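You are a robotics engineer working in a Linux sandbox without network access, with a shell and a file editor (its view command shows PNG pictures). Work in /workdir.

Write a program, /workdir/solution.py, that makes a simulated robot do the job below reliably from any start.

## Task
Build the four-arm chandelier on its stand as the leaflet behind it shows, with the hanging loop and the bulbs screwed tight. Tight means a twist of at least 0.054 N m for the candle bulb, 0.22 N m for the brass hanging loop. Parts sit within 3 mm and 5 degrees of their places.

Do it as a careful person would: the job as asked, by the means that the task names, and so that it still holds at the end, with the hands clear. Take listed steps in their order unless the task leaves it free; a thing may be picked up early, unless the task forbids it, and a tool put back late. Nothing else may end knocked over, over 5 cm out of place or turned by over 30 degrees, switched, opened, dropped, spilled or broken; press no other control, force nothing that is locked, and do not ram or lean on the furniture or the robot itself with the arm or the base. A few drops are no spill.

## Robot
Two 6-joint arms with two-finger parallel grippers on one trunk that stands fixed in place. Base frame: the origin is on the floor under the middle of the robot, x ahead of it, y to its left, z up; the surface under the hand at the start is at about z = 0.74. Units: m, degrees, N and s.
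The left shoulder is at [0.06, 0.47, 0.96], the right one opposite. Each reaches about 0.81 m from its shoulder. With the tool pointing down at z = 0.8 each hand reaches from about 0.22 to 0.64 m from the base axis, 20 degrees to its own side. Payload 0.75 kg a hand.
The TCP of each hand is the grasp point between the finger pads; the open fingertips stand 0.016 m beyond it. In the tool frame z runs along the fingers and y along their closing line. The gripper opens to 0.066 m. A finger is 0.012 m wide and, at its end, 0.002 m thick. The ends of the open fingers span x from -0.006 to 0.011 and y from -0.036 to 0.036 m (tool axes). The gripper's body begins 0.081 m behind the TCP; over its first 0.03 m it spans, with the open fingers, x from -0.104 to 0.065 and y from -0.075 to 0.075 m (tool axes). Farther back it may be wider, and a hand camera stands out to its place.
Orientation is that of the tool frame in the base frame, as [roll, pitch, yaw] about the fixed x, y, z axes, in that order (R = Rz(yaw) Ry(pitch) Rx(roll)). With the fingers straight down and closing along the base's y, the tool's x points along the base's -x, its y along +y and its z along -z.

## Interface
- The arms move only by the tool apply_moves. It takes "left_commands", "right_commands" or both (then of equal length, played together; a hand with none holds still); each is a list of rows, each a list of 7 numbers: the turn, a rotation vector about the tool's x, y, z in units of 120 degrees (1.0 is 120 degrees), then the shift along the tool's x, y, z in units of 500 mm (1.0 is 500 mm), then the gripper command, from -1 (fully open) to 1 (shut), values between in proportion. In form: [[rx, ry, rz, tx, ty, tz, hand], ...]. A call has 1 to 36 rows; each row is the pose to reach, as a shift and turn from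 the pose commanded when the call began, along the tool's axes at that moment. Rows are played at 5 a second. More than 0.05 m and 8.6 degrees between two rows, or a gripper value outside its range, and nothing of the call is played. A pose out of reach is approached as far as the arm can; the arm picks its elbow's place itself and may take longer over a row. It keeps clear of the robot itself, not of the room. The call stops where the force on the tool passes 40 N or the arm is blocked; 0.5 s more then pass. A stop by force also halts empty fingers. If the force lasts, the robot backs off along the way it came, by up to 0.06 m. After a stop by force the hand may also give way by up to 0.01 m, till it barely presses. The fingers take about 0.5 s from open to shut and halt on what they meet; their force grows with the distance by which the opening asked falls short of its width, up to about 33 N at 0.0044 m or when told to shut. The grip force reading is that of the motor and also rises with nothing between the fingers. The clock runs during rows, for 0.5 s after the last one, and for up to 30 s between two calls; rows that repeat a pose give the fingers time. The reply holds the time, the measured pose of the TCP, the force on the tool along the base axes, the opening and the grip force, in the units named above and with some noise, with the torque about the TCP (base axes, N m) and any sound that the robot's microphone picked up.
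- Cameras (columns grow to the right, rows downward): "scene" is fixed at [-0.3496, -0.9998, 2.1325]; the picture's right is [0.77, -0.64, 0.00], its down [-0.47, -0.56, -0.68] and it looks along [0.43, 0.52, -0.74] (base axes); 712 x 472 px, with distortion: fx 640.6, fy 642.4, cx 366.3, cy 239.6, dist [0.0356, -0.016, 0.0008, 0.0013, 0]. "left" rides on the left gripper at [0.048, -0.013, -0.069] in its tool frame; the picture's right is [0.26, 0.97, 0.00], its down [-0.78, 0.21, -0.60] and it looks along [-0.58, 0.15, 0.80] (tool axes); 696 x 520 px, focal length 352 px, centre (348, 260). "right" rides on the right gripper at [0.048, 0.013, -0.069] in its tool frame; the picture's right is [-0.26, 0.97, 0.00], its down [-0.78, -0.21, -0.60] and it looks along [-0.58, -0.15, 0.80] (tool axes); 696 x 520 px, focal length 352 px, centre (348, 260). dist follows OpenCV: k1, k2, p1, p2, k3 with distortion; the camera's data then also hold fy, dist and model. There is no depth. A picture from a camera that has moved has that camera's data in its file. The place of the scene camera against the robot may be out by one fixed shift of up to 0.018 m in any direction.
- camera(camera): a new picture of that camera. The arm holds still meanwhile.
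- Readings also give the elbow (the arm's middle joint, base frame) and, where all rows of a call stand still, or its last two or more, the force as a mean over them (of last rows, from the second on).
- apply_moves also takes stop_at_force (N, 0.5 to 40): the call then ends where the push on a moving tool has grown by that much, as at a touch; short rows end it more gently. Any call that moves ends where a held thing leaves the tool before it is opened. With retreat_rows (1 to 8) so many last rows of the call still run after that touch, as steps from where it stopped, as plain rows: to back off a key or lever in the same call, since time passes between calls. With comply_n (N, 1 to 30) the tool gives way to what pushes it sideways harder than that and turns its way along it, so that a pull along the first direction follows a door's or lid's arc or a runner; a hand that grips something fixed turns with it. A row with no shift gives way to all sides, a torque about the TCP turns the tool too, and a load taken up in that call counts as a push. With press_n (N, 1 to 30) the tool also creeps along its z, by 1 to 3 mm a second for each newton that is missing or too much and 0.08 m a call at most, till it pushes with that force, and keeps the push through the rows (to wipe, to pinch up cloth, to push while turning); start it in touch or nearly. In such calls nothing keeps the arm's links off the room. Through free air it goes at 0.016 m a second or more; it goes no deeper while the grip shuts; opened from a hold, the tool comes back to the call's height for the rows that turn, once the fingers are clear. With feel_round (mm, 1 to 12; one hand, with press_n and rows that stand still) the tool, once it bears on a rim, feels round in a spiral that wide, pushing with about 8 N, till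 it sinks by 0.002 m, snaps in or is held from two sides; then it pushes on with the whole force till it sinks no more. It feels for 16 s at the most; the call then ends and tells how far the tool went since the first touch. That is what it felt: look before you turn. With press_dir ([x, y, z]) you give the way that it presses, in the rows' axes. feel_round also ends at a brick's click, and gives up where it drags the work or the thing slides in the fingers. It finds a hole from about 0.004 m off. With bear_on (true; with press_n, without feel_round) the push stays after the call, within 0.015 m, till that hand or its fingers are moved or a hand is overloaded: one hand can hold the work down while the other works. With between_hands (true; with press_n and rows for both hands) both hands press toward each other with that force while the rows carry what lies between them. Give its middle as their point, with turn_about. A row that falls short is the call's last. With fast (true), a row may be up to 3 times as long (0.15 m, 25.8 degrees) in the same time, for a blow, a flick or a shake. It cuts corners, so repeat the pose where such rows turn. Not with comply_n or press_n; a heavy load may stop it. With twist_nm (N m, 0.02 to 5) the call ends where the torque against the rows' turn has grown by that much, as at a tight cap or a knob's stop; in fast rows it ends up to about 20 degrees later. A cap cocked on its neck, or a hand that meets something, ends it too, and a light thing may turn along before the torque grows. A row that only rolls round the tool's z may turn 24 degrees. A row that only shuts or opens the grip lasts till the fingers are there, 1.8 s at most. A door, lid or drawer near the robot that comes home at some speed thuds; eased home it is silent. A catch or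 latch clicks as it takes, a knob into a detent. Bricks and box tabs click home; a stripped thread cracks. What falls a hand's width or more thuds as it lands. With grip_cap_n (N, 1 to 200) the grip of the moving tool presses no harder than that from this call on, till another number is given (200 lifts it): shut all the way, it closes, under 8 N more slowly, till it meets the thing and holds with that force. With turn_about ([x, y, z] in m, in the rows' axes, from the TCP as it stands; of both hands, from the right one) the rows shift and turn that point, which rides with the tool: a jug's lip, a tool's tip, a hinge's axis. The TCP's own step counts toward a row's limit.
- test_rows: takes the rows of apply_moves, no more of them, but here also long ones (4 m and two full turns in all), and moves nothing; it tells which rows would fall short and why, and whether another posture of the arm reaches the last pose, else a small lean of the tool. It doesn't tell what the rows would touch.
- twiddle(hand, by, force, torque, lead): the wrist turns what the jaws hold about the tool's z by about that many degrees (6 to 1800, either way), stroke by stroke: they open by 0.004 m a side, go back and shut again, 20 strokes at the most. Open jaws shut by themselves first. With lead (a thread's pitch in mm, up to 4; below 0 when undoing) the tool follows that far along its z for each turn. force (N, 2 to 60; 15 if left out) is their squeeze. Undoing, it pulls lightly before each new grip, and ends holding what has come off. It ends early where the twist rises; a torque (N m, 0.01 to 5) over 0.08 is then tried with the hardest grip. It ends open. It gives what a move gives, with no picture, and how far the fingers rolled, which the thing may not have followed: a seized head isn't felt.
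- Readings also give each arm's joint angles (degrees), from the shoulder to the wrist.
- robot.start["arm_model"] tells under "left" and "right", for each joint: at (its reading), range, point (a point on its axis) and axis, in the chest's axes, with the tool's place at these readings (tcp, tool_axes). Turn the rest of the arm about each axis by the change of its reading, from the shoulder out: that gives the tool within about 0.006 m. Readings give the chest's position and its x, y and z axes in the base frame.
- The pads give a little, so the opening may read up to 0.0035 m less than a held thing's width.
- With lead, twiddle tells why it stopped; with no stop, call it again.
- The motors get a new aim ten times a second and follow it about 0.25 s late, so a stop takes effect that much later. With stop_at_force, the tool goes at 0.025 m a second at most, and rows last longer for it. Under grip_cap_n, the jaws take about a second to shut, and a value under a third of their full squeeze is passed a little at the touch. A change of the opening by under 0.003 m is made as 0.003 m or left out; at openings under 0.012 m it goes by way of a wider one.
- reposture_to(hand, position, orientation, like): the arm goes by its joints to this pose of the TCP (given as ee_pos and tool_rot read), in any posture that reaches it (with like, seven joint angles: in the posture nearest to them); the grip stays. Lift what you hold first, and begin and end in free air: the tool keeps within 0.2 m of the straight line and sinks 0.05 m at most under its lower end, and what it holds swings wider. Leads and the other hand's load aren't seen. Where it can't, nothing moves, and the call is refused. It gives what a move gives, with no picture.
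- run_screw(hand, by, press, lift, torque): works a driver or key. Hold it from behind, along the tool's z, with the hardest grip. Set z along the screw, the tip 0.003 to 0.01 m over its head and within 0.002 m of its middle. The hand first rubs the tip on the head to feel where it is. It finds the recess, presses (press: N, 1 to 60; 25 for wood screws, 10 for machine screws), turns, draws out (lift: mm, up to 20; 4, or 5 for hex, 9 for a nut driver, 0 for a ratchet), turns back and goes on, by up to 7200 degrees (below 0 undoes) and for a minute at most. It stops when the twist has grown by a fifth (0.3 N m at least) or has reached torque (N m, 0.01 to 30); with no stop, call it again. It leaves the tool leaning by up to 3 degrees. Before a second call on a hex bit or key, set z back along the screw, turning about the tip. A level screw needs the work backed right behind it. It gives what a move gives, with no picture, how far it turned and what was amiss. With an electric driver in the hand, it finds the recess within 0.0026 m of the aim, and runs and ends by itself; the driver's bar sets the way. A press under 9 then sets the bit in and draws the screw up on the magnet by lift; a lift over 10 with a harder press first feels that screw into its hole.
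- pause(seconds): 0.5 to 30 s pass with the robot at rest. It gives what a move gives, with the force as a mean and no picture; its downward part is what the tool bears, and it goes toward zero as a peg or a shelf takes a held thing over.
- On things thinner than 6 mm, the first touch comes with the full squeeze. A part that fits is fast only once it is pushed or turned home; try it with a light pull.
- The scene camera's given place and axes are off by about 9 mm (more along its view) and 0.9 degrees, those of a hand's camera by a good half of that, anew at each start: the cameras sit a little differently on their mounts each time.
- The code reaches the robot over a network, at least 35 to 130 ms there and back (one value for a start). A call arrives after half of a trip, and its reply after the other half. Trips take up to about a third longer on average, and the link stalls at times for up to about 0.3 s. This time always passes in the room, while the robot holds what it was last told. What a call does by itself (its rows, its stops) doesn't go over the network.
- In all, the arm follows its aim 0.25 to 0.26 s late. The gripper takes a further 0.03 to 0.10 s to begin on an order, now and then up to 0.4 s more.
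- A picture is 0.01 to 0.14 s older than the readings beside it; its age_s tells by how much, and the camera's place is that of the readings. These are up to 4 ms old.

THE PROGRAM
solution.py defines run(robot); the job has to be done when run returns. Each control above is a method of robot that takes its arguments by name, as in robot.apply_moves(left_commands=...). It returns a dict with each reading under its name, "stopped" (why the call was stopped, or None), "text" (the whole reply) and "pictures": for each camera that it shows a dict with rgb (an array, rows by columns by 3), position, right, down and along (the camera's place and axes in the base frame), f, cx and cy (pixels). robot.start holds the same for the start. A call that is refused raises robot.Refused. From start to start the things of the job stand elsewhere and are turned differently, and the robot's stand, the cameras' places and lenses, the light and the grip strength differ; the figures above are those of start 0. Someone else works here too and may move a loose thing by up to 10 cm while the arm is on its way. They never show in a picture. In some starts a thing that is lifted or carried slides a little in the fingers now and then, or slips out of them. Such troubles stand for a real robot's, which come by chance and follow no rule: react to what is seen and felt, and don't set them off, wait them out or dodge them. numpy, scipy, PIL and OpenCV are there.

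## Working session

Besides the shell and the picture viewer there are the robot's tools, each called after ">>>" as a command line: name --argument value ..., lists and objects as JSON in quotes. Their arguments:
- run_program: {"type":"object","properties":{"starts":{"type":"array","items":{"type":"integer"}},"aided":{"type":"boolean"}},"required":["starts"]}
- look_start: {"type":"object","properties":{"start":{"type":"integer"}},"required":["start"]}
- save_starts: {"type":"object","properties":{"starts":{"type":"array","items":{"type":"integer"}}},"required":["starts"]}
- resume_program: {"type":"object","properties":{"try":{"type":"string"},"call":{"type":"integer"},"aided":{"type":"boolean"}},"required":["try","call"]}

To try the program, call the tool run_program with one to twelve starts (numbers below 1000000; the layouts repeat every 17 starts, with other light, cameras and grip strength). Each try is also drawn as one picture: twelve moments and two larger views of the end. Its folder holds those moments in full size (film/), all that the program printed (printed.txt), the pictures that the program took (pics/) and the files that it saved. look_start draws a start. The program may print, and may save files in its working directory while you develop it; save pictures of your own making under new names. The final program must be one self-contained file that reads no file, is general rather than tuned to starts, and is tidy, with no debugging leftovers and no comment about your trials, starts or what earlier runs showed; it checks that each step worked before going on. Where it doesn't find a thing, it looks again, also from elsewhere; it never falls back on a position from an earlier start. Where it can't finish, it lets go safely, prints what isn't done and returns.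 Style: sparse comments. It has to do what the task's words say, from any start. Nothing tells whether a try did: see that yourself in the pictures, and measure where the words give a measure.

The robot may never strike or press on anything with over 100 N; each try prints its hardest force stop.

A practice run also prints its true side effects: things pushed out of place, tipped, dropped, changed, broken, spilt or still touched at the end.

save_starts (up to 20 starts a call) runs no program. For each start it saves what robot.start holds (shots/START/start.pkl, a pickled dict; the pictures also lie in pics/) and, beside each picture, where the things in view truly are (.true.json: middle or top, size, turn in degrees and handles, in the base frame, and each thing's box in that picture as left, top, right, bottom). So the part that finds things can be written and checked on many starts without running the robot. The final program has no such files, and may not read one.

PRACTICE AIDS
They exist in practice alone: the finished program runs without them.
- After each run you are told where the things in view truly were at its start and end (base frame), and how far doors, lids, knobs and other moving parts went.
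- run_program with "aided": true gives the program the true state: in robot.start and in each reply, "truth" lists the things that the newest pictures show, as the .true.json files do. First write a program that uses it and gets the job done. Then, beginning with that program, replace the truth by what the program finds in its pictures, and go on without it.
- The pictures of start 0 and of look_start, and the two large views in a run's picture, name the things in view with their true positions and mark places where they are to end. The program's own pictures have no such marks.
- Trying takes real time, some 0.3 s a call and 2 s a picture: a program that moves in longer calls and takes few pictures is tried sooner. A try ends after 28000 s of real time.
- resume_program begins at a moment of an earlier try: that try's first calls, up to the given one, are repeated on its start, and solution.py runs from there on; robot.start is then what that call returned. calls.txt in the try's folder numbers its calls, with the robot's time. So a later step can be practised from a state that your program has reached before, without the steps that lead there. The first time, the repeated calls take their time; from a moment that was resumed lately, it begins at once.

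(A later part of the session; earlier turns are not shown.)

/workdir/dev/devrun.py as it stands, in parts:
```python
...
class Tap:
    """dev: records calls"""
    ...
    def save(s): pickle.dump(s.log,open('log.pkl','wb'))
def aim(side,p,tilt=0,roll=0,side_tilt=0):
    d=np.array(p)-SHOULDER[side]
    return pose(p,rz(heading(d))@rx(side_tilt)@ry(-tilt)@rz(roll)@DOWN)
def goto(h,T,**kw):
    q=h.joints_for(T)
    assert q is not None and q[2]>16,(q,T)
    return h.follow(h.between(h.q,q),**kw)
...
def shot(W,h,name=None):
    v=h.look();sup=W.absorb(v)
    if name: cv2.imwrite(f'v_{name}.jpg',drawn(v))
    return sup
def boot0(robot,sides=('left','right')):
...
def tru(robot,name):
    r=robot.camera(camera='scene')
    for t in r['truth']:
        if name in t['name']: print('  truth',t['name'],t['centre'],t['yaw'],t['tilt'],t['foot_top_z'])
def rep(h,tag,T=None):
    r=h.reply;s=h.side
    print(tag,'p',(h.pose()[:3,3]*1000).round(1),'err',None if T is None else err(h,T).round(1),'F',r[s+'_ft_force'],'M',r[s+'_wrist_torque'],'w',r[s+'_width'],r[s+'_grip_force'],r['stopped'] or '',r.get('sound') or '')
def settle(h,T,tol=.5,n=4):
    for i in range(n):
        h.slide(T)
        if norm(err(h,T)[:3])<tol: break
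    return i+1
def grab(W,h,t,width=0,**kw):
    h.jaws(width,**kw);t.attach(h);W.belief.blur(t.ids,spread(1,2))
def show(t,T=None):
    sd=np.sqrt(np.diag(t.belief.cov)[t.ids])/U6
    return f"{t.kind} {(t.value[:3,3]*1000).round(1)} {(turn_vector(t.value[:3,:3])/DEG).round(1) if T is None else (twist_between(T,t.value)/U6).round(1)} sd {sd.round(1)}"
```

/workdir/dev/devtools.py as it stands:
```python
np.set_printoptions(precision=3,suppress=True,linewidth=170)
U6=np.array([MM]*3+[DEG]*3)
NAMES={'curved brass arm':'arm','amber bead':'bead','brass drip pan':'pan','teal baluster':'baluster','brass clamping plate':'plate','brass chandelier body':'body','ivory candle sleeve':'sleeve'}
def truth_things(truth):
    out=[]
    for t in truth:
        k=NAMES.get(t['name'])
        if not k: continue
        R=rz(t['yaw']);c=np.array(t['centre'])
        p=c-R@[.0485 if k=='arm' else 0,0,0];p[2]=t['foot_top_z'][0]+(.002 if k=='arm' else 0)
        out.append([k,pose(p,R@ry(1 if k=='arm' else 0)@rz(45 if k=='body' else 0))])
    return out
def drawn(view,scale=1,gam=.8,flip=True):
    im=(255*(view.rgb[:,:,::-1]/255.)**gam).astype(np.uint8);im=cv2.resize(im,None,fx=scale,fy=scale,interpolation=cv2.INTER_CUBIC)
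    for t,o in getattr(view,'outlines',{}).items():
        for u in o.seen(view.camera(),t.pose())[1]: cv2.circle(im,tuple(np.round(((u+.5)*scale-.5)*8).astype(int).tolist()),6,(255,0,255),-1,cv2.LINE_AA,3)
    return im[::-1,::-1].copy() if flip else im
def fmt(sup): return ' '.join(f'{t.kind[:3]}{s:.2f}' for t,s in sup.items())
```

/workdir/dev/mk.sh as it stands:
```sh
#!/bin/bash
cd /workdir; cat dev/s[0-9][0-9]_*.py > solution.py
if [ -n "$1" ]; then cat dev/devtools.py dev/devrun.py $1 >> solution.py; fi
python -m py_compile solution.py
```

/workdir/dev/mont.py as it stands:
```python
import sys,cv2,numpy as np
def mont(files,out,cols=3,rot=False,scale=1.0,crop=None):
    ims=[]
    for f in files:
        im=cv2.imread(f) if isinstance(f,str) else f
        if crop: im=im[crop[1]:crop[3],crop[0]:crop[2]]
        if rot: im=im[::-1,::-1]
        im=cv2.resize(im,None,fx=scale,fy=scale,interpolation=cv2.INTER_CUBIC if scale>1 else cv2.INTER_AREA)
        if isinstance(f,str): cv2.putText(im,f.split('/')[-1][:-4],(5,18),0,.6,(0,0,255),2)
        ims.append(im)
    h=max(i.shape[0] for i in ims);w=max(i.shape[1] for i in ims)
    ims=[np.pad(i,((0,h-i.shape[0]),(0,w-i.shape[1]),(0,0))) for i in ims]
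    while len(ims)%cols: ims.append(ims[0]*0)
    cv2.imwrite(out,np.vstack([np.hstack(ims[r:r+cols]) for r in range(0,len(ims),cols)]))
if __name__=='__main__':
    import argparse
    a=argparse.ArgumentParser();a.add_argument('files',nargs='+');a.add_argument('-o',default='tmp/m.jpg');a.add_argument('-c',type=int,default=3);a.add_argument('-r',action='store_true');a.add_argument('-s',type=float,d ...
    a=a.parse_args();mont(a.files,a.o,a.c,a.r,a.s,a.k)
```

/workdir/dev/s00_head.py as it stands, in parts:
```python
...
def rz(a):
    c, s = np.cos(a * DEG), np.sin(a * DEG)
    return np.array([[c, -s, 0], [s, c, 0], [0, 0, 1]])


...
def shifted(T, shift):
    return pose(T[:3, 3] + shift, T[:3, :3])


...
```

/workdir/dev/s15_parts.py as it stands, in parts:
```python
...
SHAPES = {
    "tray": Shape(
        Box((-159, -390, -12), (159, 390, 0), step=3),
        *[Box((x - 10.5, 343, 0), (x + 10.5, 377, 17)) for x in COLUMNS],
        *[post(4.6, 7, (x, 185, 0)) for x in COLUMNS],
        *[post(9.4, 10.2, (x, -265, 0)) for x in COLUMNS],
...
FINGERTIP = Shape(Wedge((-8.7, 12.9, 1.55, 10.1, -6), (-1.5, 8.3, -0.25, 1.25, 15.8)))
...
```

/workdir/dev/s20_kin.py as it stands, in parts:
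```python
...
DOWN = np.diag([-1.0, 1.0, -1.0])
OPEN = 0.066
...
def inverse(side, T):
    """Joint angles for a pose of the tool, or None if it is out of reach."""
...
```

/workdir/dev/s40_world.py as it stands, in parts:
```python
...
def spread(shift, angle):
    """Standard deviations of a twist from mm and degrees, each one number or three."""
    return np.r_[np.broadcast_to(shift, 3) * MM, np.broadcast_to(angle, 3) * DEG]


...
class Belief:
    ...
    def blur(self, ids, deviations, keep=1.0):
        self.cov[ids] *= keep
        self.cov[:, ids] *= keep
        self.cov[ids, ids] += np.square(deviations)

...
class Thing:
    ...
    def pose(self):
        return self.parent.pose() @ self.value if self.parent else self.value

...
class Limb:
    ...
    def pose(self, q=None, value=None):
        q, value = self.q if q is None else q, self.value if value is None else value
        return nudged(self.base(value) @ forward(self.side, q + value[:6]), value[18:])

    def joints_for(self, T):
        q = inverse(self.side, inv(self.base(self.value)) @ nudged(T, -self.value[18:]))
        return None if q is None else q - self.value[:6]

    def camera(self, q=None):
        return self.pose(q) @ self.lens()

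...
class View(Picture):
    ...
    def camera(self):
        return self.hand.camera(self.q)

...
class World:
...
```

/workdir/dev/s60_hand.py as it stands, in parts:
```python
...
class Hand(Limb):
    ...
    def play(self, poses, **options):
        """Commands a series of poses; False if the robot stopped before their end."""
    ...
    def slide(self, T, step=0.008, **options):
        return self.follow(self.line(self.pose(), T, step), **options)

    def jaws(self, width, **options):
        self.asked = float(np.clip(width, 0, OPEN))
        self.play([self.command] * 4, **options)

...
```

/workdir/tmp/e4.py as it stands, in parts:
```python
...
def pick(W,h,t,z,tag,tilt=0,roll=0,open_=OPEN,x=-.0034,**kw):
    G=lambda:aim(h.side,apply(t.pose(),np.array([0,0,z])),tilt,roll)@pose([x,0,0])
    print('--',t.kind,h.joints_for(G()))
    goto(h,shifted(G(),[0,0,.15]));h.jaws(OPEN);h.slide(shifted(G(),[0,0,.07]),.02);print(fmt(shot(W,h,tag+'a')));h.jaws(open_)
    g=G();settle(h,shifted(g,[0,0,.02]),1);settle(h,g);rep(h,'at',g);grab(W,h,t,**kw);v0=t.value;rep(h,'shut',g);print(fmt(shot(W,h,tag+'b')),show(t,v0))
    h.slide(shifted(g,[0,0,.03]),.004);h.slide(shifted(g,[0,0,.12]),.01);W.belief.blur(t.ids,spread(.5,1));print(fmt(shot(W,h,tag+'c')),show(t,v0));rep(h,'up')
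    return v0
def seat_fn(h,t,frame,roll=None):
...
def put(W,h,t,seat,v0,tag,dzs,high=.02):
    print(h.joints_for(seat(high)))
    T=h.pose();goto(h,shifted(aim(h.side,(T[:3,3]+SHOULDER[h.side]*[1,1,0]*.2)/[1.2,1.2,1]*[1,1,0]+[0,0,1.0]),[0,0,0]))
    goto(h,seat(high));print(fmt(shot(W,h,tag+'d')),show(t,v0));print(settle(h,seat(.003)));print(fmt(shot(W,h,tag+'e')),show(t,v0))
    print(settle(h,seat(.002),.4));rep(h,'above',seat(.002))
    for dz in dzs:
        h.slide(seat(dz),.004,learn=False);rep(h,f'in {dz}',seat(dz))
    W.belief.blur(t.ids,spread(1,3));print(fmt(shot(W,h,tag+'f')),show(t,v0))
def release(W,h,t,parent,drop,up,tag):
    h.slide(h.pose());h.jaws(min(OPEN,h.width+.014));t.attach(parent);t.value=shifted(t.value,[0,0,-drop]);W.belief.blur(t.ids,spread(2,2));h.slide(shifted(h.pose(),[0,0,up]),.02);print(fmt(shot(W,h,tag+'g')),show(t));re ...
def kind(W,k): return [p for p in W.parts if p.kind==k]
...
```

>>> resume_program --try "runs/017_start0" --call 288 --aided true

```text
start 0: the program ran to its end; ended at 514 s after 59 calls; force stops 0; side effects: ch bulb0 is still touched; picture: runs/018_start0/film.png
truly, at the start (base frame, m): brass chandelier body middle [0.365, -0.016, 0.848], turned -28.0 degrees; curved brass arm middle [0.331, 0.257, 0.793], turned -90.0 degrees; brass drip pan middle [0.3, -0.258, 0.759], turned -111.0 degrees; ivory candle sleeve middle [0.447, -0.297, 0.772], turned -80.0 degrees; curved brass arm middle [0.406, 0.257, 0.793], turned -90.0 degrees; brass drip pan middle [0.405, -0.24, 0.759], turned -90.0 degrees; ivory candle sleeve middle [0.589, -0.323, 0.772], turned -104.0 degrees; curved brass arm middle [0.481, 0.257, 0.793], turned -90.0 degrees; brass drip pan middle [0.48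, -0.24, 0.759], turned -90.0 degrees; ivory candle sleeve middle [0.43, -0.47, 0.76], turned -177.0 degrees; curved brass arm middle [0.554, 0.257, 0.793], turned -90.0 degrees; brass drip pan middle [0.556, -0.024, 0.759], turned 109.0 degrees; ivory candle sleeve middle [0.583, -0.466, 0.76], turned -61.0 degrees; brass clamping plate middle [0.33, 0.13, 0.758], turned -90.0 degrees; teal baluster middle [0.405, 0.13, 0.778], turned -90.0 degrees; amber bead middle [0.441, -0.172, 0.767], turned -51.0 degrees
truly, at the end (base frame, m): brass chandelier body middle [0.313, 0.008, 0.848], turned -20.0 degrees; curved brass arm middle [0.242, -0.023, 0.855], turned -156.0 degrees; brass drip pan middle [0.203, -0.042, 0.859], turned 11.0 degrees; ivory candle sleeve middle [0.203, -0.04, 0.875], turned 60.0 degrees; curved brass arm middle [0.406, 0.257, 0.793], turned -90.0 degrees; brass drip pan middle [0.405, -0.24, 0.759], turned -90.0 degrees; ivory candle sleeve middle [0.589, -0.323, 0.772], turned -104.0 degrees; curved brass arm middle [0.481, 0.257, 0.793], turned -90.0 degrees; brass drip pan middle [0.48, -0.24, 0.759], turned -90.0 degrees; ivory candle sleeve middle [0.43, -0.47, 0.76], turned -177.0 degrees; curved brass arm middle [0.553, 0.257, 0.793], turned -90.0 degrees; brass drip pan middle [0.556, -0.024, 0.759], turned 109.0 degrees; ivory candle sleeve middle [0.583, -0.466, 0.76], turned -61.0 degrees; brass clamping plate middle [0.313, 0.008, 0.846], turned -96.0 degrees; teal baluster middle [0.313, 0.008, 0.878], turned -101.0 degrees; amber bead middle [0.313, 0.008, 0.919], turned -23.0 degrees
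Mz 0.0 Fz 0.1 w 0.0329 16.2  []
cmd -59.7 q5 -59.9 p [0.1999, -0.0324, 0.9385] Mz 0.08 Fz 4.7 w 0.0329 15.1  []
cmd -29.7 q5 -30.1 p [0.2003, -0.0334, 0.9381] Mz 0.06 Fz 0.1 w 0.0329 16.1  []
cmd 0.3 q5 0.1 p [0.2005, -0.0334, 0.9379] Mz 0.02 Fz 1.6 w 0.0329 16.2  []
cmd 30.3 q5 30.2 p [0.2006, -0.0332, 0.9377] Mz 0.01 Fz 1.8 w 0.0329 15.7  []
cmd 60.3 q5 60.2 p [0.2009, -0.0329, 0.9375] Mz 0.06 Fz 2.0 w 0.0329 16.1  []
cmd 90.3 q5 90.0 p [0.2009, -0.033, 0.9374] Mz 0.02 Fz 0.8 w 0.0329 15.7  []
cmd 120.3 q5 120.0 p [0.2008, -0.0331, 0.9373] Mz 0.07 Fz 1.8 w 0.0329 15.9  []
cmd 150.3 q5 149.8 p [0.2004, -0.0331, 0.9372] Mz 0.07 Fz -0.6 w 0.0329 16.1  []
[]
[]
regrip q5 -149.7 p [0.1997, -0.0336, 0.9371] Mz 0.04 Fz -0.3 w 0.0331 12.5  []
cmd -119.7 q5 -120.0 p [0.1996, -0.0328, 0.9369] Mz 0.02 Fz 4.5 w 0.0331 12.5  []
cmd -89.7 q5 -90.1 p [0.1998, -0.0328, 0.9368] Mz 0.08 Fz -0.5 w 0.0331 12.6  []
cmd -59.7 q5 -59.9 p [0.2006, -0.0331, 0.9364] Mz 0.07 Fz -0.1 w 0.0331 12.2  []
cmd -29.7 q5 -30.0 p [0.2009, -0.0332, 0.9362] Mz 0.01 Fz 0.5 w 0.0331 12.0  []
cmd 0.3 q5 0.1 p [0.2012, -0.0331, 0.9363] Mz 0.06 Fz -0.5 w 0.0331 13.3  []
cmd 30.3 q5 30.0 p [0.2016, -0.033, 0.9362] Mz 0.03 Fz 0.2 w 0.0331 12.4  []
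cmd 60.3 q5 60.0 p [0.2017, -0.0334, 0.936] Mz 0.01 Fz 0.7 w 0.0331 12.6  []
cmd 90.3 q5 90.1 p [0.2016, -0.0335, 0.9359] Mz 0.01 Fz 0.9 w 0.0331 13.1  []
cmd 120.3 q5 120.2 p [0.2014, -0.0338, 0.9359] Mz 0.02 Fz 0.1 w 0.0331 12.2  []
cmd 150.3 q5 150.2 p [0.2005, -0.0332, 0.9355] Mz 0.04 Fz 0.9 w 0.0331 12.1  []
[]
[]
regrip q5 -149.6 p [0.2001, -0.033, 0.9354] Mz 0.01 Fz 0.1 w 0.0329 16.4  []
cmd -119.7 q5 -119.8 p [0.2002, -0.0335, 0.9354] Mz 0.0 Fz 1.1 w 0.0329 15.6  []
cmd -89.7 q5 -89.8 p [0.2005, -0.0335, 0.9352] Mz 0.06 Fz -0.1 w 0.0329 16.6  []
cmd -59.7 q5 -59.8 p [0.2007, -0.0337, 0.935] Mz 0.02 Fz 0.1 w 0.0329 16.7  []
cmd -29.7 q5 -30.0 p [0.2009, -0.0337, 0.9347] Mz 0.04 Fz 0.2 w 0.0329 15.9  []
cmd 0.3 q5 0.1 p [0.2011, -0.0338, 0.9346] Mz 0.05 Fz -0.4 w 0.0329 15.9  []
cmd 30.3 q5 30.0 p [0.2013, -0.0333, 0.9344] Mz 0.04 Fz 0.7 w 0.0329 16.6  []
cmd 60.3 q5 60.2 p [0.2015, -0.0336, 0.9343] Mz 0.03 Fz 0.2 w 0.0329 16.0  []
cmd 90.3 q5 89.7 p [0.2014, -0.0335, 0.9343] Mz 0.16 Fz -0.9 w 0.0329 16.2  []
cmd 120.3 q5 119.1 p [0.1965, -0.0313, 0.9343] Mz 0.28 Fz -0.4 w 0.0328 12.6  []
cmd 150.3 q5 149.8 p [0.1966, -0.0308, 0.9345] Mz 0.1 Fz 0.0 w 0.0248 11.8  []
[]
[]
regrip q5 -149.6 p [0.2012, -0.0343, 0.9341] Mz 0.05 Fz 1.5 w 0.0331 13.1  []
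```

```bash
cd /workdir; cat runs/018_start0/printed.txt | cut -c1-150 | (head -3; echo; tail -16); ls runs/018_start0/pics | tail -12; python dev/mont.py $(ls runs/018_start0/pics/*right.png | tail -9) -c 3 -s 0.8 -r
```

```text
start q5 -89.7 p [0.1998, -0.032, 0.9425] Mz -0.01 Fz 9.3 w 0.0331 12.5  []
[]
cmd -59.7 q5 -60.2 p [0.1996, -0.032, 0.9422] Mz 0.07 Fz 5.8 w 0.0331 12.8  []

355_right.json
355_right.png
357_right.json
357_right.png
370_right.json
370_right.png
372_right.json
372_right.png
386_right.json
386_right.png
388_right.json
388_right.png
```

View /workdir/tmp/m.jpg

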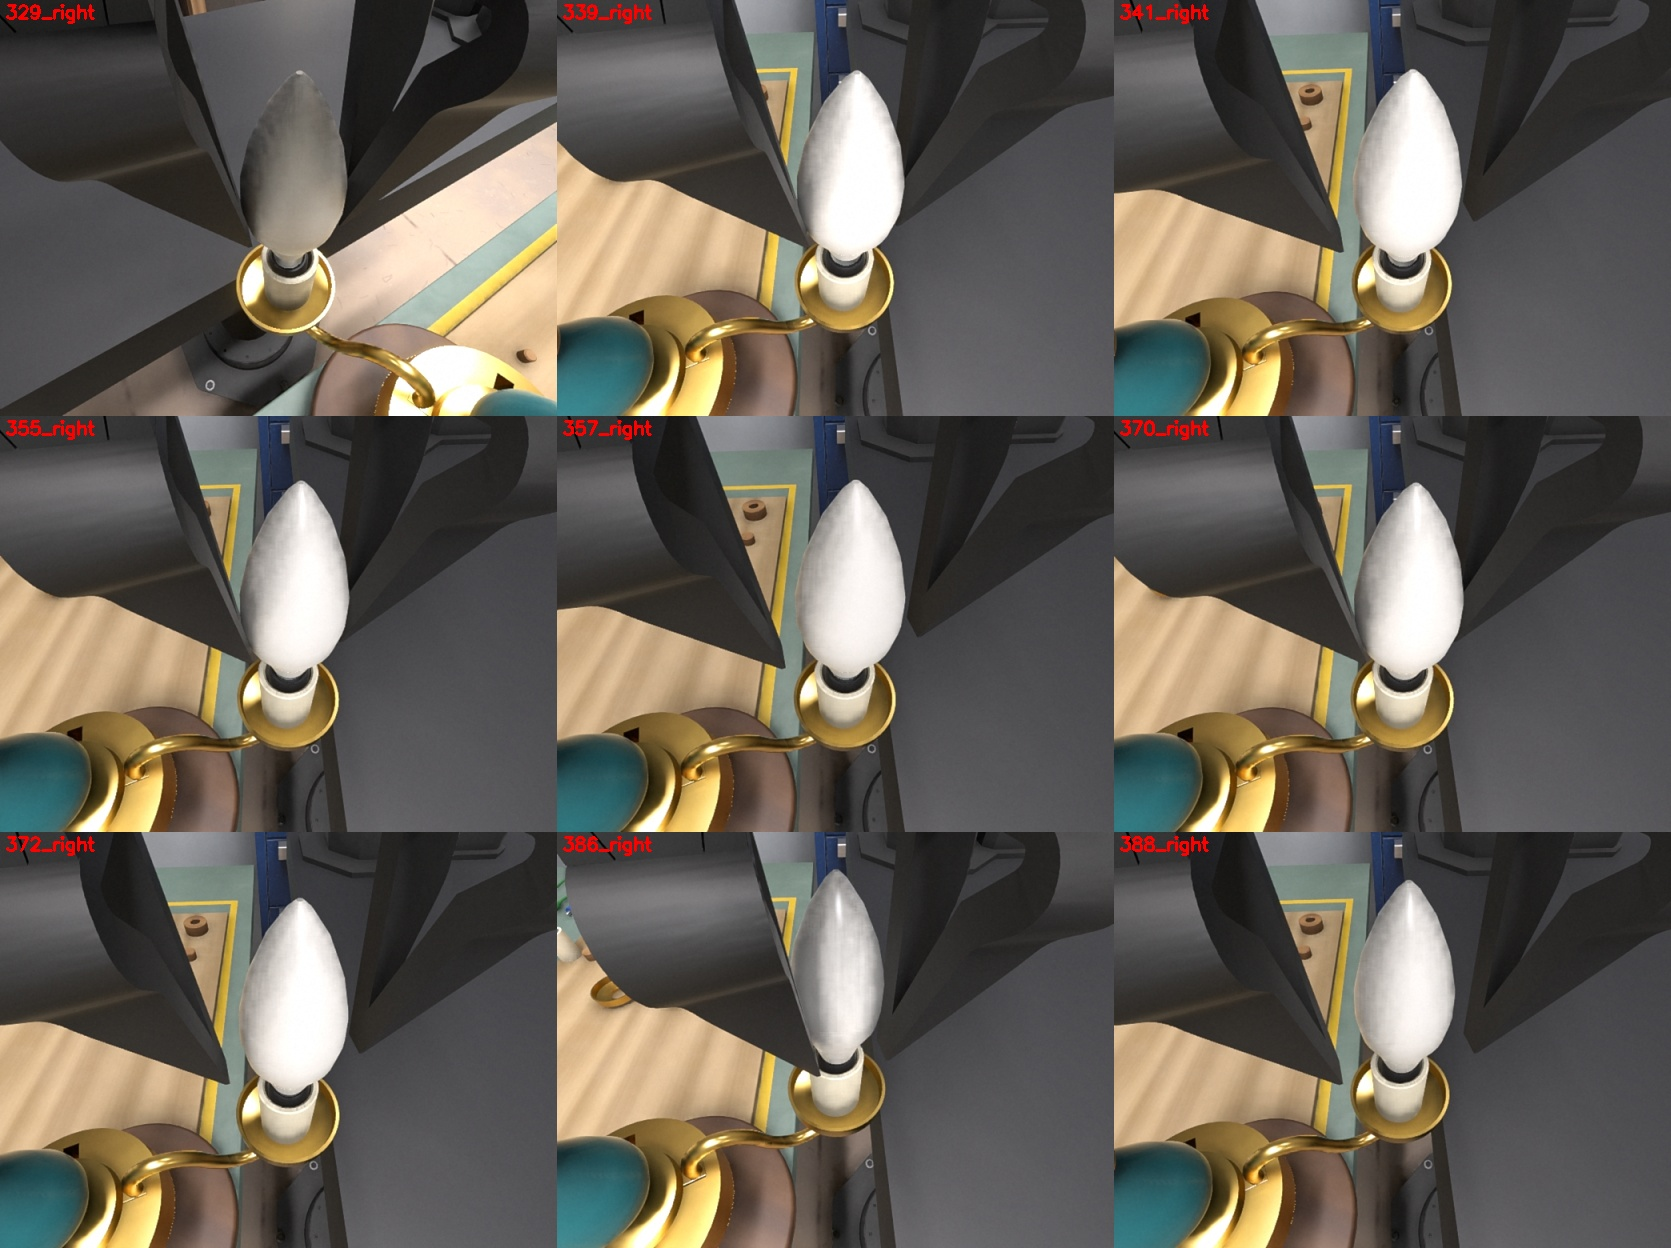

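```bash
cd /workdir; cat >> dev/devrun.py <<'E'
class _P(pickle.Pickler):
    def persistent_id(s,o): return 'robot' if isinstance(o,Tap) else ('shape',next(k for k,v in SHAPES.items() if v is o)) if isinstance(o,Shape) and o is not FINGERTIP else None
class _U(pickle.Unpickler):
    def persistent_load(s,p): return s.robot if p=='robot' else SHAPES[p[1]]
    def find_class(s,m,n): return globals()[n] if n in globals() and not m.startswith(('numpy','scipy','builtins')) else super().find_class(m,n)
def checkpoint(robot,state,name):
    sys.modules.setdefault(World.__module__,type(sys)('m')).__dict__.update(globals())
    with open(f'cp_{name}.pkl','wb') as f: _P(f).dump((robot.n,state))
    print('CHECKPOINT',name,'call',robot.n)
def restore(robot,path):
    with open(path,'rb') as f:
        u=_U(f);u.robot=robot;robot.n,state=u.load();return state
E
sed -n '1,/^def run/p' tmp/e4.py | head -n -1 > tmp/e6.py; cp tmp/e6.py tmp/ebase.py
cat >> tmp/e6.py <<'E'
def run(robot):
    robot=Tap(robot);W,H=boot0(robot);h=H['right'];b=W.body
    try:
        c=b.pose()[:3,3]
        G=aim('right',c+[0,0,.0874+.014],30,0)@pose([-.003,0,-.008]);pre=G@pose([0,0,-.06])
        goto(h,shifted(pre,[0,0,.13]));h.slide(pre,.02);shot(W,h);settle(h,G);h.jaws(0)
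        h.slide(shifted(G,[-.06,.03,0]),.005,learn=False)
        h.slide(h.pose());h.jaws(OPEN);h.slide(h.pose()@pose([0,0,-.06]));h.slide(shifted(h.pose(),[0,0,.15]),.02)
        goto(h,aim('right',[.25,-.42,1.03]))
        b.put(dict(truth_things(robot.camera(camera='scene')['truth']))['body'],spread((.6,.6,.3),(.2,.2,1)));print(show(b))
        h=H['left']
        top=lambda:b.pose()@pose([0,0,.194])
        t=kind(W,'plate')[0];v0=pick(W,h,t,.0175,'P');s=seat_fn(h,t,top);put(W,h,t,s,v0,'P',(-.08,),.01);release(W,h,t,b,.0266,.1,'P')
        t=kind(W,'baluster')[0];v0=pick(W,h,t,.024,'B');s=seat_fn(h,t,top);put(W,h,t,s,v0,'B',(-.09,),.01);release(W,h,t,b,.005,.09,'B')
        goto(h,aim('left',[.25,.42,1.03]))
        h=H['right']
        t=kind(W,'bead')[0];v0=pick(W,h,t,.021,'D');s=seat_fn(h,t,top);put(W,h,t,s,v0,'D',(-.044,),.01);release(W,h,t,b,0,.05,'D')
        goto(h,aim('right',[.25,-.42,1.03]))
        checkpoint(robot,(W,H),'bead')
        h=H['left'];t=kind(W,'loop')[0]
        G=lambda:t.pose()@pose([0,0,.019],rz(0)@DOWN)
        print(h.joints_for(G()),h.joints_for(G()@pose(R=rz(90))))
        goto(h,aim('left',[.5,.16,.93]));print(fmt(shot(W,h,'L0')))
        for r in (0,90):
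            goto(h,aim('left',[.52,.15,.86],10,r));print(fmt(shot(W,h,f'L{r+1}')),show(t))
        checkpoint(robot,(W,H),'look')
    except Exception: traceback.print_exc(file=sys.stdout)
    robot.save()
E
dev/mk.sh tmp/e6.py
```

```text
(no output)
```

>>> run_program --starts '[0]' --aided true

```text
start 0: the program ran to its end; ended at 239 s after 140 calls; force stops 0; side effects: none; picture: runs/019_start0/film.png
truly, at the start (base frame, m): brass chandelier body middle [0.365, -0.016, 0.848], turned -28.0 degrees; curved brass arm middle [0.331, 0.257, 0.793], turned -90.0 degrees; brass drip pan middle [0.3, -0.258, 0.759], turned -111.0 degrees; ivory candle sleeve middle [0.447, -0.297, 0.772], turned -80.0 degrees; curved brass arm middle [0.406, 0.257, 0.793], turned -90.0 degrees; brass drip pan middle [0.405, -0.24, 0.759], turned -90.0 degrees; ivory candle sleeve middle [0.589, -0.323, 0.772], turned -104.0 degrees; curved brass arm middle [0.481, 0.257, 0.793], turned -90.0 degrees; brass drip pan middle [0.48, -0.24, 0.759], turned -90.0 degrees; ivory candle sleeve middle [0.43, -0.47, 0.76], turned -177.0 degrees; curved brass arm middle [0.554, 0.257, 0.793], turned -90.0 degrees; brass drip pan middle [0.556, -0.024, 0.759], turned 109.0 degrees; ivory candle sleeve middle [0.583, -0.466, 0.76], turned -61.0 degrees; brass clamping plate middle [0.33, 0.13, 0.758], turned -90.0 degrees; teal baluster middle [0.405, 0.13, 0.778], turned -90.0 degrees; amber bead middle [0.441, -0.172, 0.767], turned -51.0 degrees
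truly, at the end (base frame, m): brass chandelier body middle [0.318, 0.006, 0.848], turned -24.0 degrees; curved brass arm middle [0.332, 0.257, 0.793], turned -90.0 degrees; brass drip pan middle [0.3, -0.258, 0.759], turned -111.0 degrees; curved brass arm middle [0.407, 0.257, 0.793], turned -90.0 degrees; brass drip pan middle [0.405, -0.24, 0.759], turned -90.0 degrees; ivory candle sleeve middle [0.589, -0.323, 0.772], turned -104.0 degrees; curved brass arm middle [0.482, 0.257, 0.793], turned -90.0 degrees; brass drip pan middle [0.48, -0.24, 0.759], turned -90.0 degrees; ivory candle sleeve middle [0.43, -0.47, 0.76], turned -177.0 degrees; curved brass arm middle [0.553, 0.257, 0.793], turned -90.0 degrees; brass drip pan middle [0.556, -0.024, 0.759], turned 109.0 degrees; ivory candle sleeve middle [0.583, -0.466, 0.76], turned -61.0 degrees; brass clamping plate middle [0.318, 0.006, 0.846], turned -99.0 degrees; teal baluster middle [0.318, 0.007, 0.878], turned -107.0 degrees; amber bead middle [0.317, 0.007, 0.919], turned -27.0 degrees; candle bulb middle [0.33, -0.39, 0.8], turned -90.0 degrees
2 pla0.71 bal0.68 bea0.83 pan0.66 pan0.63 sle0.68 bul0.85 baluster [ 5.3 -0.2 23.6] [ 1.3 -0.1 -0.9 -0.2  1.3  0.5] sd [0.2 0.2 0.2 0.3 0.3 3.8]
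tra0.75 bod0.85 pla0.68 bal0.68 bea0.92 loo0.88 pan0.72 pan0.77 sle0.71 sle0.74 bul0.92 bul0.92 bul0.77 baluster [  0.4   1.1 101.9] [  -0.    -0.4 -128.9] sd [0.2 0.3 0.6 0.4 0.3 4.3]
rel p [320.    4.3 969.2] err None F [-3.9, 7.9, -8.4] M [-0.27, -0.2, 0.01] w 0.0599 0.1  
-- bead [37.483 40.638 84.994  2.022 53.41   0.938]
tra0.85 bea0.66 pan0.80 pan0.61 pan0.64 sle0.62 sle0.90 fin0.99 fin1.00
at p [ 443.3 -169.2  773.4] err [-0.5  0.6  0.3 -0.  -0.  -0.1] F [4.4, 3.3, 0.5] M [-0.03, -0.06, 0.02] w 0.0661 0.0  
shut p [ 443.2 -169.4  773.3] err [-0.5  0.4  0.1 -0.1 -0.1 -0.1] F [1.3, 1.5, 0.6] M [0.1, -0.06, 0.0] w 0.0331 32.6  
tra1.00 bea0.89 pan0.75 pan0.55 bead [ 5.2  0.1 20.2] [ 2.   0.7 -0.9  0.9 -0.5 -0. ] sd [0.2 0.3 0.3 0.6 0.6 2.2]
tra0.48 bea0.90 pan0.82 pan0.61 sle0.90 sle0.86 bead [ 4.9  0.1 20.2] [ 1.7  0.7 -0.9  1.1 -0.8 -0.1] sd [0.2 0.2 0.2 0.5 0.5 2.4]
up p [ 442.5 -170.   891. ] err None F [1.9, -0.1, -9.0] M [0.19, -0.26, 0.0] w 0.0331 33.3  
[60.586 43.761 38.324  3.112 97.879  0.312]
tra0.82 bod0.90 arm0.52 arm0.64 pla0.73 bal0.43 bea0.90 pan0.63 bead [ 4.9  0.1 20.2] [ 1.7  0.6 -0.9  1.1 -0.8  0. ] sd [0.2 0.2 0.2 0.4 0.4 2.3]
4
tra0.81 bod0.90 arm0.50 arm0.66 pla0.77 bal0.43 bea0.90 pan0.61 bead [ 4.9  0.1 20.2] [ 1.7  0.6 -0.9  1.1 -0.7 -0. ] sd [0.1 0.1 0.2 0.3 0.4 2.2]
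4
above p [320.8  10.1 969.5] err [-0.2 -0.4  0.8 -0.2 -0.1 -0.2] F [-1.3, -5.4, -8.5] M [0.3, -0.07, 0.01] w 0.0329 33.1  
in -0.044 p [319.9  10.1 927.1] err [-0.9 -0.4  4.3  0.1  0.1  0.1] F [0.3, 3.3, 7.8] M [-0.4, 0.05, 0.02] w 0.0329 33.2  
tra0.82 bod0.80 arm0.52 arm0.66 pla0.78 bal0.40 bea0.92 pan0.63 bead [ 5.   0.4 19.8] [ 1.8  0.9 -1.3  0.4 -2.  -0. ] sd [0.2 0.2 0.3 0.5 0.5 3.7]
tra0.76 bod0.87 arm0.50 arm0.65 arm0.67 pla0.78 bal0.44 bea0.93 loo0.90 pan0.63 bead [ -2.2   0.5 155.6] [  2.2   1.2 -47.9] sd [0.3 0.3 0.5 0.8 0.7 4.2]
rel p [320.   10.3 983.6] err None F [-14.2, -25.3, -7.5] M [0.34, -0.06, 0.02] w 0.047 0.0  
CHECKPOINT bead call 134
[ 35.086  69.383  28.246  -1.499  81.514 -54.188] [  35.086   69.383   28.246   -1.499   81.514 -144.188]
tra0.56 arm0.39 arm0.51 loo0.78
tra0.90 arm0.50 loo0.82 loop [555.1 130.1 751.8] [ -0.1   0.2 -90.1] sd [0.2 0.2 0.1 0.1 0.1 0.3]
tra0.64 arm0.56 arm0.39 loo0.72 loop [555.  130.1 751.8] [ -0.1   0.2 -90.1] sd [0.2 0.2 0.1 0.1 0.1 0.3]
CHECKPOINT look call 140
```

```bash
cd /workdir; cp tmp/ebase.py tmp/e7.py; cat >> tmp/e7.py <<'E'
def run(robot):
    robot=Tap(robot);W,H=restore(robot,'/workdir/runs/019_start0/cp_look.pkl');b=W.body
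    try:
        for k,z in(('plate',.0877),('baluster',.0997),('bead',.1517)): kind(W,k)[0].put(pose([0,0,z]),spread(.4,.5),b)
        h=H['left'];t=kind(W,'loop')[0]
        G=lambda:t.pose()@pose([0,0,.043],DOWN)
        goto(h,shifted(G(),[0,0,.05]));h.jaws(.03);print(fmt(shot(W,h,'a')));g=G();settle(h,g);rep(h,'at',g);shot(W,h,'b');grab(W,h,t);v0=t.value;rep(h,'shut',g);print(fmt(shot(W,h,'c')),show(t,v0))
        h.slide(shifted(g,[0,0,.03]),.004);h.slide(shifted(g,[-.04,.03,.12]),.01);W.belief.blur(t.ids,spread(.5,2));print(fmt(shot(W,h,'d')),show(t,v0));rep(h,'up')
        top=lambda:b.pose()@pose([0,0,.194])
        s=seat_fn(h,t,top,-100);put(W,h,t,s,v0,'L',(-.002,-.005,-.008,-.011),.02)
        checkpoint(robot,(W,H),'on')
        def spin(d,dz=0,**kw):
            n=int(abs(d)/10)+1;C=h.command
            return h.play([C@pose([0,0,dz*(k+1)/n],rz(d*(k+1)/n)) for k in range(n)]+[C@pose([0,0,dz],rz(d))],**kw)
        def pr(tag): print(tag,'q5 %.1f lag %.2f'%(h.q[5],inverse('left',h.command)[5]-h.q[5]),(h.pose()[:3,3]*1000).round(1),'Mz',h.reply['left_wrist_torque'][2],'w',h.width,h.reply['stopped'] or '',h.reply.get('sound') or '')
        for stroke in range(12):
            tight=False
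            while h.q[5]>-140 and not tight:
                spin(20,.0001);pr(stroke);tight=abs(h.reply['left_wrist_torque'][2])>.17
            if tight: break
            h.jaws(.055);shot(W,h,f's{stroke}');spin(-180);h.jaws(0)
        checkpoint(robot,(W,H),'tight')
        for i in range(12):
            spin(3);pr('fin')
            if i%3==2: tru(robot,'body')
        h.jaws(.055);h.slide(shifted(h.pose(),[0,0,.02]));shot(W,h,'z')
    except Exception: traceback.print_exc(file=sys.stdout)
    robot.save()
E
dev/mk.sh tmp/e7.py
```

```text
(no output)
```

>>> resume_program --try "runs/019_start0" --call 140 --aided true

```text
start 0: the program ran to its end; ended at 505 s after 179 calls; force stops 0; side effects: none; picture: runs/020_start0/film.png
truly, at the start (base frame, m): brass chandelier body middle [0.365, -0.016, 0.848], turned -28.0 degrees; curved brass arm middle [0.331, 0.257, 0.793], turned -90.0 degrees; brass drip pan middle [0.3, -0.258, 0.759], turned -111.0 degrees; ivory candle sleeve middle [0.447, -0.297, 0.772], turned -80.0 degrees; curved brass arm middle [0.406, 0.257, 0.793], turned -90.0 degrees; brass drip pan middle [0.405, -0.24, 0.759], turned -90.0 degrees; ivory candle sleeve middle [0.589, -0.323, 0.772], turned -104.0 degrees; curved brass arm middle [0.481, 0.257, 0.793], turned -90.0 degrees; brass drip pan middle [0.48, -0.24, 0.759], turned -90.0 degrees; ivory candle sleeve middle [0.43, -0.47, 0.76], turned -177.0 degrees; curved brass arm middle [0.554, 0.257, 0.793], turned -90.0 degrees; brass drip pan middle [0.556, -0.024, 0.759], turned 109.0 degrees; ivory candle sleeve middle [0.583, -0.466, 0.76], turned -61.0 degrees; brass clamping plate middle [0.33, 0.13, 0.758], turned -90.0 degrees;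 teal baluster middle [0.405, 0.13, 0.778], turned -90.0 degrees; amber bead middle [0.441, -0.172, 0.767], turned -51.0 degrees
truly, at the end (base frame, m): brass chandelier body middle [0.317, 0.006, 0.848], turned -25.0 degrees; curved brass arm middle [0.332, 0.257, 0.793], turned -90.0 degrees; brass drip pan middle [0.3, -0.258, 0.759], turned -111.0 degrees; curved brass arm middle [0.407, 0.257, 0.793], turned -90.0 degrees; brass drip pan middle [0.405, -0.24, 0.759], turned -90.0 degrees; ivory candle sleeve middle [0.589, -0.323, 0.772], turned -104.0 degrees; curved brass arm middle [0.482, 0.257, 0.793], turned -90.0 degrees; brass drip pan middle [0.48, -0.24, 0.759], turned -90.0 degrees; ivory candle sleeve middle [0.43, -0.47, 0.76], turned -177.0 degrees; curved brass arm middle [0.553, 0.257, 0.793], turned -90.0 degrees; brass drip pan middle [0.556, -0.024, 0.759], turned 109.0 degrees; ivory candle sleeve middle [0.583, -0.466, 0.76], turned -61.0 degrees; brass clamping plate middle [0.317, 0.005, 0.846], turned -100.0 degrees; teal baluster middle [0.317, 0.006, 0.878], turned -108.0 degrees; amber bead middle [0.316, 0.006, 0.919], turned -29.0 degrees; candle bulb middle [0.33, -0.39, 0.8], turned -90.0 degrees
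.1 979.6] Mz 0.06 w 0.0043  
8 q5 -59.6 lag -0.68 [317.7   6.1 979.5] Mz 0.02 w 0.0043  
8 q5 -79.7 lag -0.60 [317.6   6.1 979.3] Mz 0.08 w 0.0043  
8 q5 -99.8 lag -0.48 [317.6   6.1 979.4] Mz 0.12 w 0.0043  
8 q5 -119.7 lag -0.57 [317.5   6.2 979.2] Mz 0.08 w 0.0043  
8 q5 -139.8 lag -0.46 [317.5   6.4 979. ] Mz 0.08 w 0.0043  
8 q5 -160.0 lag -0.27 [317.6   6.5 978.9] Mz 0.07 w 0.0043  
9 q5 0.3 lag -0.51 [317.8   6.7 979. ] Mz 0.1 w 0.0045  
9 q5 -19.9 lag -0.35 [318.    6.8 979. ] Mz 0.05 w 0.0045  
9 q5 -39.7 lag -0.56 [318.    6.8 978.9] Mz 0.03 w 0.0045  
9 q5 -59.8 lag -0.42 [318.1   6.7 978.8] Mz 0.07 w 0.0045  
9 q5 -79.9 lag -0.39 [318.2   6.6 978.7] Mz 0.1 w 0.0045  
9 q5 -100.0 lag -0.27 [318.3   6.5 978.5] Mz 0.06 w 0.0045  
9 q5 -119.7 lag -0.57 [318.3   6.6 978.4] Mz 0.04 w 0.0045  
9 q5 -139.9 lag -0.38 [318.1   6.6 978.3] Mz 0.08 w 0.0045  
9 q5 -159.7 lag -0.50 [318.2   6.6 978.1] Mz 0.08 w 0.0045  
10 q5 0.0 lag -0.28 [317.6   7.  978.6] Mz 0.08 w 0.0047  
10 q5 -20.0 lag -0.24 [317.8   7.  978.5] Mz 0.08 w 0.0047  
10 q5 -39.8 lag -0.44 [317.8   7.1 978.4] Mz 0.09 w 0.0047  
10 q5 -59.9 lag -0.33 [318.    7.  978.3] Mz 0.07 w 0.0047  
10 q5 -80.0 lag -0.27 [318.3   6.8 978.5] Mz 0.05 w 0.0047  
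10 q5 -100.0 lag -0.25 [318.4   6.6 978.3] Mz 0.09 w 0.0047  
10 q5 -119.7 lag -0.55 [318.4   6.5 978.1] Mz 0.1 w 0.0047  
10 q5 -139.2 lag -1.03 [317.8   6.2 978. ] Mz 0.2 w 0.0047  
CHECKPOINT tight call 300
fin q5 -142.1 lag -1.15 [317.7   6.3 978. ] Mz 0.21 w 0.0047  
fin q5 -145.2 lag -1.04 [317.7   6.3 978. ] Mz 0.26 w 0.0047  
fin q5 -148.1 lag -1.13 [317.9   6.2 977.9] Mz 0.29 w 0.0047  
  truth brass chandelier body [0.317, 0.006, 0.848] -25.0 0 [0.752, 0.945]
fin q5 -151.1 lag -1.13 [317.8   6.3 977.9] Mz 0.3 w 0.0047  
fin q5 -153.7 lag -1.53 [317.9   6.2 977.8] Mz 0.35 w 0.0047  
fin q5 -156.4 lag -1.81 [317.8   6.4 977.9] Mz 0.41 w 0.0047  
  truth brass chandelier body [0.317, 0.006, 0.848] -25.0 0 [0.752, 0.945]
fin q5 -159.4 lag -1.81 [317.9   6.3 977.8] Mz 0.47 w 0.0047  
fin q5 -162.1 lag -2.13 [317.7   6.4 977.9] Mz 0.52 w 0.0047  
fin q5 -164.9 lag -2.34 [317.9   6.3 977.8] Mz 0.57 w 0.0047  
  truth brass chandelier body [0.317, 0.006, 0.848] -25.0 0 [0.752, 0.945]
fin q5 -167.9 lag -2.34 [317.8   6.4 977.8] Mz 0.58 w 0.0049  
fin q5 -170.5 lag -2.74 [317.8   6.4 977.8] Mz 0.72 w 0.0049  
fin q5 -172.4 lag -3.86 [317.8   6.4 977.7] Mz 0.74 w 0.0049  
  truth brass chandelier body [0.317, 0.006, 0.848] -25.0 0 [0.752, 0.945]
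```

```bash
cd /workdir; cat runs/020_start0/printed.txt | cut -c1-170 | head -24; grep ' q5 ' runs/020_start0/printed.txt | awk 'NR%6==1' | head -20; python dev/mont.py runs/020_start0/v_{b,d,Le,s0,s5,z}.jpg -c 3 -s 0.9
```

```text
tra0.67 loo0.60 pan0.60
at p [556.1 129.6 796.7] err [ 1.  -0.5  1.8  0.1 -0.2 -0. ] F [-7.2, 4.5, -5.7] M [-0.24, -0.29, 0.01] w 0.0299 0.1  
shut p [556.2 129.1 797.8] err [ 1.1 -0.9  2.9 -0.2 -0.2 -0.1] F [15.2, -11.1, -0.6] M [0.2, 0.1, 0.02] w 0.0049 32.8  
tra0.40 loo0.74 loop [ 0.7 -1.3 45.3] [-0.3 -0.  -0.6  1.7 -1.1 -0.4] sd [0.3 0.2 0.8 0.7 0.8 1.6]
tra0.44 arm0.15 loo0.88 loop [ 0.9 -1.3 44.5] [-0.1 -0.  -1.4  0.7 -0.1  0. ] sd [0.2 0.1 0.8 0.6 0.5 1.5]
up p [515.5 160.4 914.6] err None F [22.9, -18.0, 0.0] M [-0.08, -0.3, 0.03] w 0.0049 33.1  
[ 61.696  37.882  42.521  -1.248  97.606 -99.399]
tra0.81 bod0.87 pla0.86 bal0.57 bea0.76 loo0.68 pan0.76 pan0.64 pan0.76 loop [ 1.1 -1.3 44.1] [ 0.1 -0.  -1.7  0.7  0.2 -0.3] sd [0.2 0.1 0.7 0.5 0.4 1.2]
2
tra0.81 bod0.89 pla0.87 bal0.66 bea0.86 loo0.71 pan0.76 pan0.63 loop [ 1.2 -1.3 43.9] [ 0.2 -0.  -2.   0.7  0.2 -0.4] sd [0.2 0.1 0.7 0.4 0.3 1. ]
4
above p [317.3   5.4 992.2] err [-0.3 -0.  -0.4 -0.1 -0.   0. ] F [13.2, -24.6, 7.2] M [0.27, 0.19, 0.02] w 0.0049 33.1  
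in -0.002 p [317.4   5.9 985.3] err [-0.2  0.5 -3.2  0.2  0.2  0.1] F [0.2, -1.6, -2.9] M [-0.28, -0.31, 0.04] w 0.0049 33.0  
in -0.005 p [317.6   6.1 985.7] err [-0.   0.7  0.2  0.3  0.1  0.1] F [-0.2, -1.1, -6.6] M [-0.04, 0.02, -0.06] w 0.0049 33.2  
in -0.008 p [317.5   5.7 985.4] err [-0.1  0.3  2.8  0.   0.   0. ] F [12.8, -23.5, 5.8] M [0.39, 0.27, 0.01] w 0.0049 33.2  
in -0.011 p [317.5   5.6 985.2] err [-0.1  0.2  5.7 -0.6 -0.3  0.1] F [12.2, -22.7, 10.3] M [0.33, 0.28, 0.01] w 0.0049 33.2  
tra0.80 bod0.88 pla0.82 bal0.66 bea0.86 loo0.62 pan0.76 pan0.62 loop [ 1.3 -1.6 43.5] [ 0.3 -0.3 -2.3  1.9 -1.6 -1. ] sd [0.3 0.2 1.  0.8 0.8 1.7]
CHECKPOINT on call 168
0 q5 -119.7 lag -0.58 [317.8   6.1 985.1] Mz 0.1 w 0.0049  
0 q5 -139.9 lag -0.34 [317.7   6.3 984.9] Mz 0.05 w 0.0049  
0 q5 -159.8 lag -0.45 [317.7   6.4 984.7] Mz 0.04 w 0.0049  
1 q5 0.3 lag -0.53 [318.2   6.3 986.3] Mz 0.07 w 0.0052  
1 q5 -19.8 lag -0.46 [318.1   6.2 986.2] Mz 0.02 w 0.005  
1 q5 -39.8 lag -0.45 [317.9   6.2 986.1] Mz 0.08 w 0.005  
0 q5 -119.7 lag -0.58 [317.8   6.1 985.1] Mz 0.1 w 0.0049  
1 q5 -59.6 lag -0.66 [318.    6.  985.9] Mz 0.08 w 0.005  
2 q5 0.1 lag -0.32 [318.1   6.6 985.5] Mz 0.08 w 0.0052  
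2 q5 -119.8 lag -0.41 [317.6   6.5 984.5] Mz 0.06 w 0.005  
3 q5 -60.1 lag -0.19 [317.9   6.4 983.7] Mz 0.05 w 0.0049  
4 q5 0.2 lag -0.45 [317.9   6.2 984. ] Mz 0.05 w 0.005  
4 q5 -119.9 lag -0.40 [317.6   6.4 983.1] Mz 0.07 w 0.0049  
5 q5 -59.9 lag -0.33 [318.    6.7 982.5] Mz 0.04 w 0.0049  
6 q5 -0.1 lag -0.16 [317.7   6.5 981.5] Mz 0.02 w 0.0047  
6 q5 -119.8 lag -0.43 [317.6   6.3 980.6] Mz 0.04 w 0.0045  
7 q5 -59.9 lag -0.31 [317.9   6.9 981. ] Mz 0.08 w 0.0049  
8 q5 0.1 lag -0.34 [317.9   6.2 980.1] Mz 0.07 w 0.0043  
8 q5 -119.7 lag -0.57 [317.5   6.2 979.2] Mz 0.08 w 0.0043  
9 q5 -59.8 lag -0.42 [318.1   6.7 978.8] Mz 0.07 w 0.0045  
10 q5 0.0 lag -0.28 [317.6   7.  978.6] Mz 0.08 w 0.0047  
10 q5 -119.7 lag -0.55 [318.4   6.5 978.1] Mz 0.1 w 0.0047  
fin q5 -153.7 lag -1.53 [317.9   6.2 977.8] Mz 0.35 w 0.0047  
fin q5 -170.5 lag -2.74 [317.8   6.4 977.8] Mz 0.72 w 0.0049  
```

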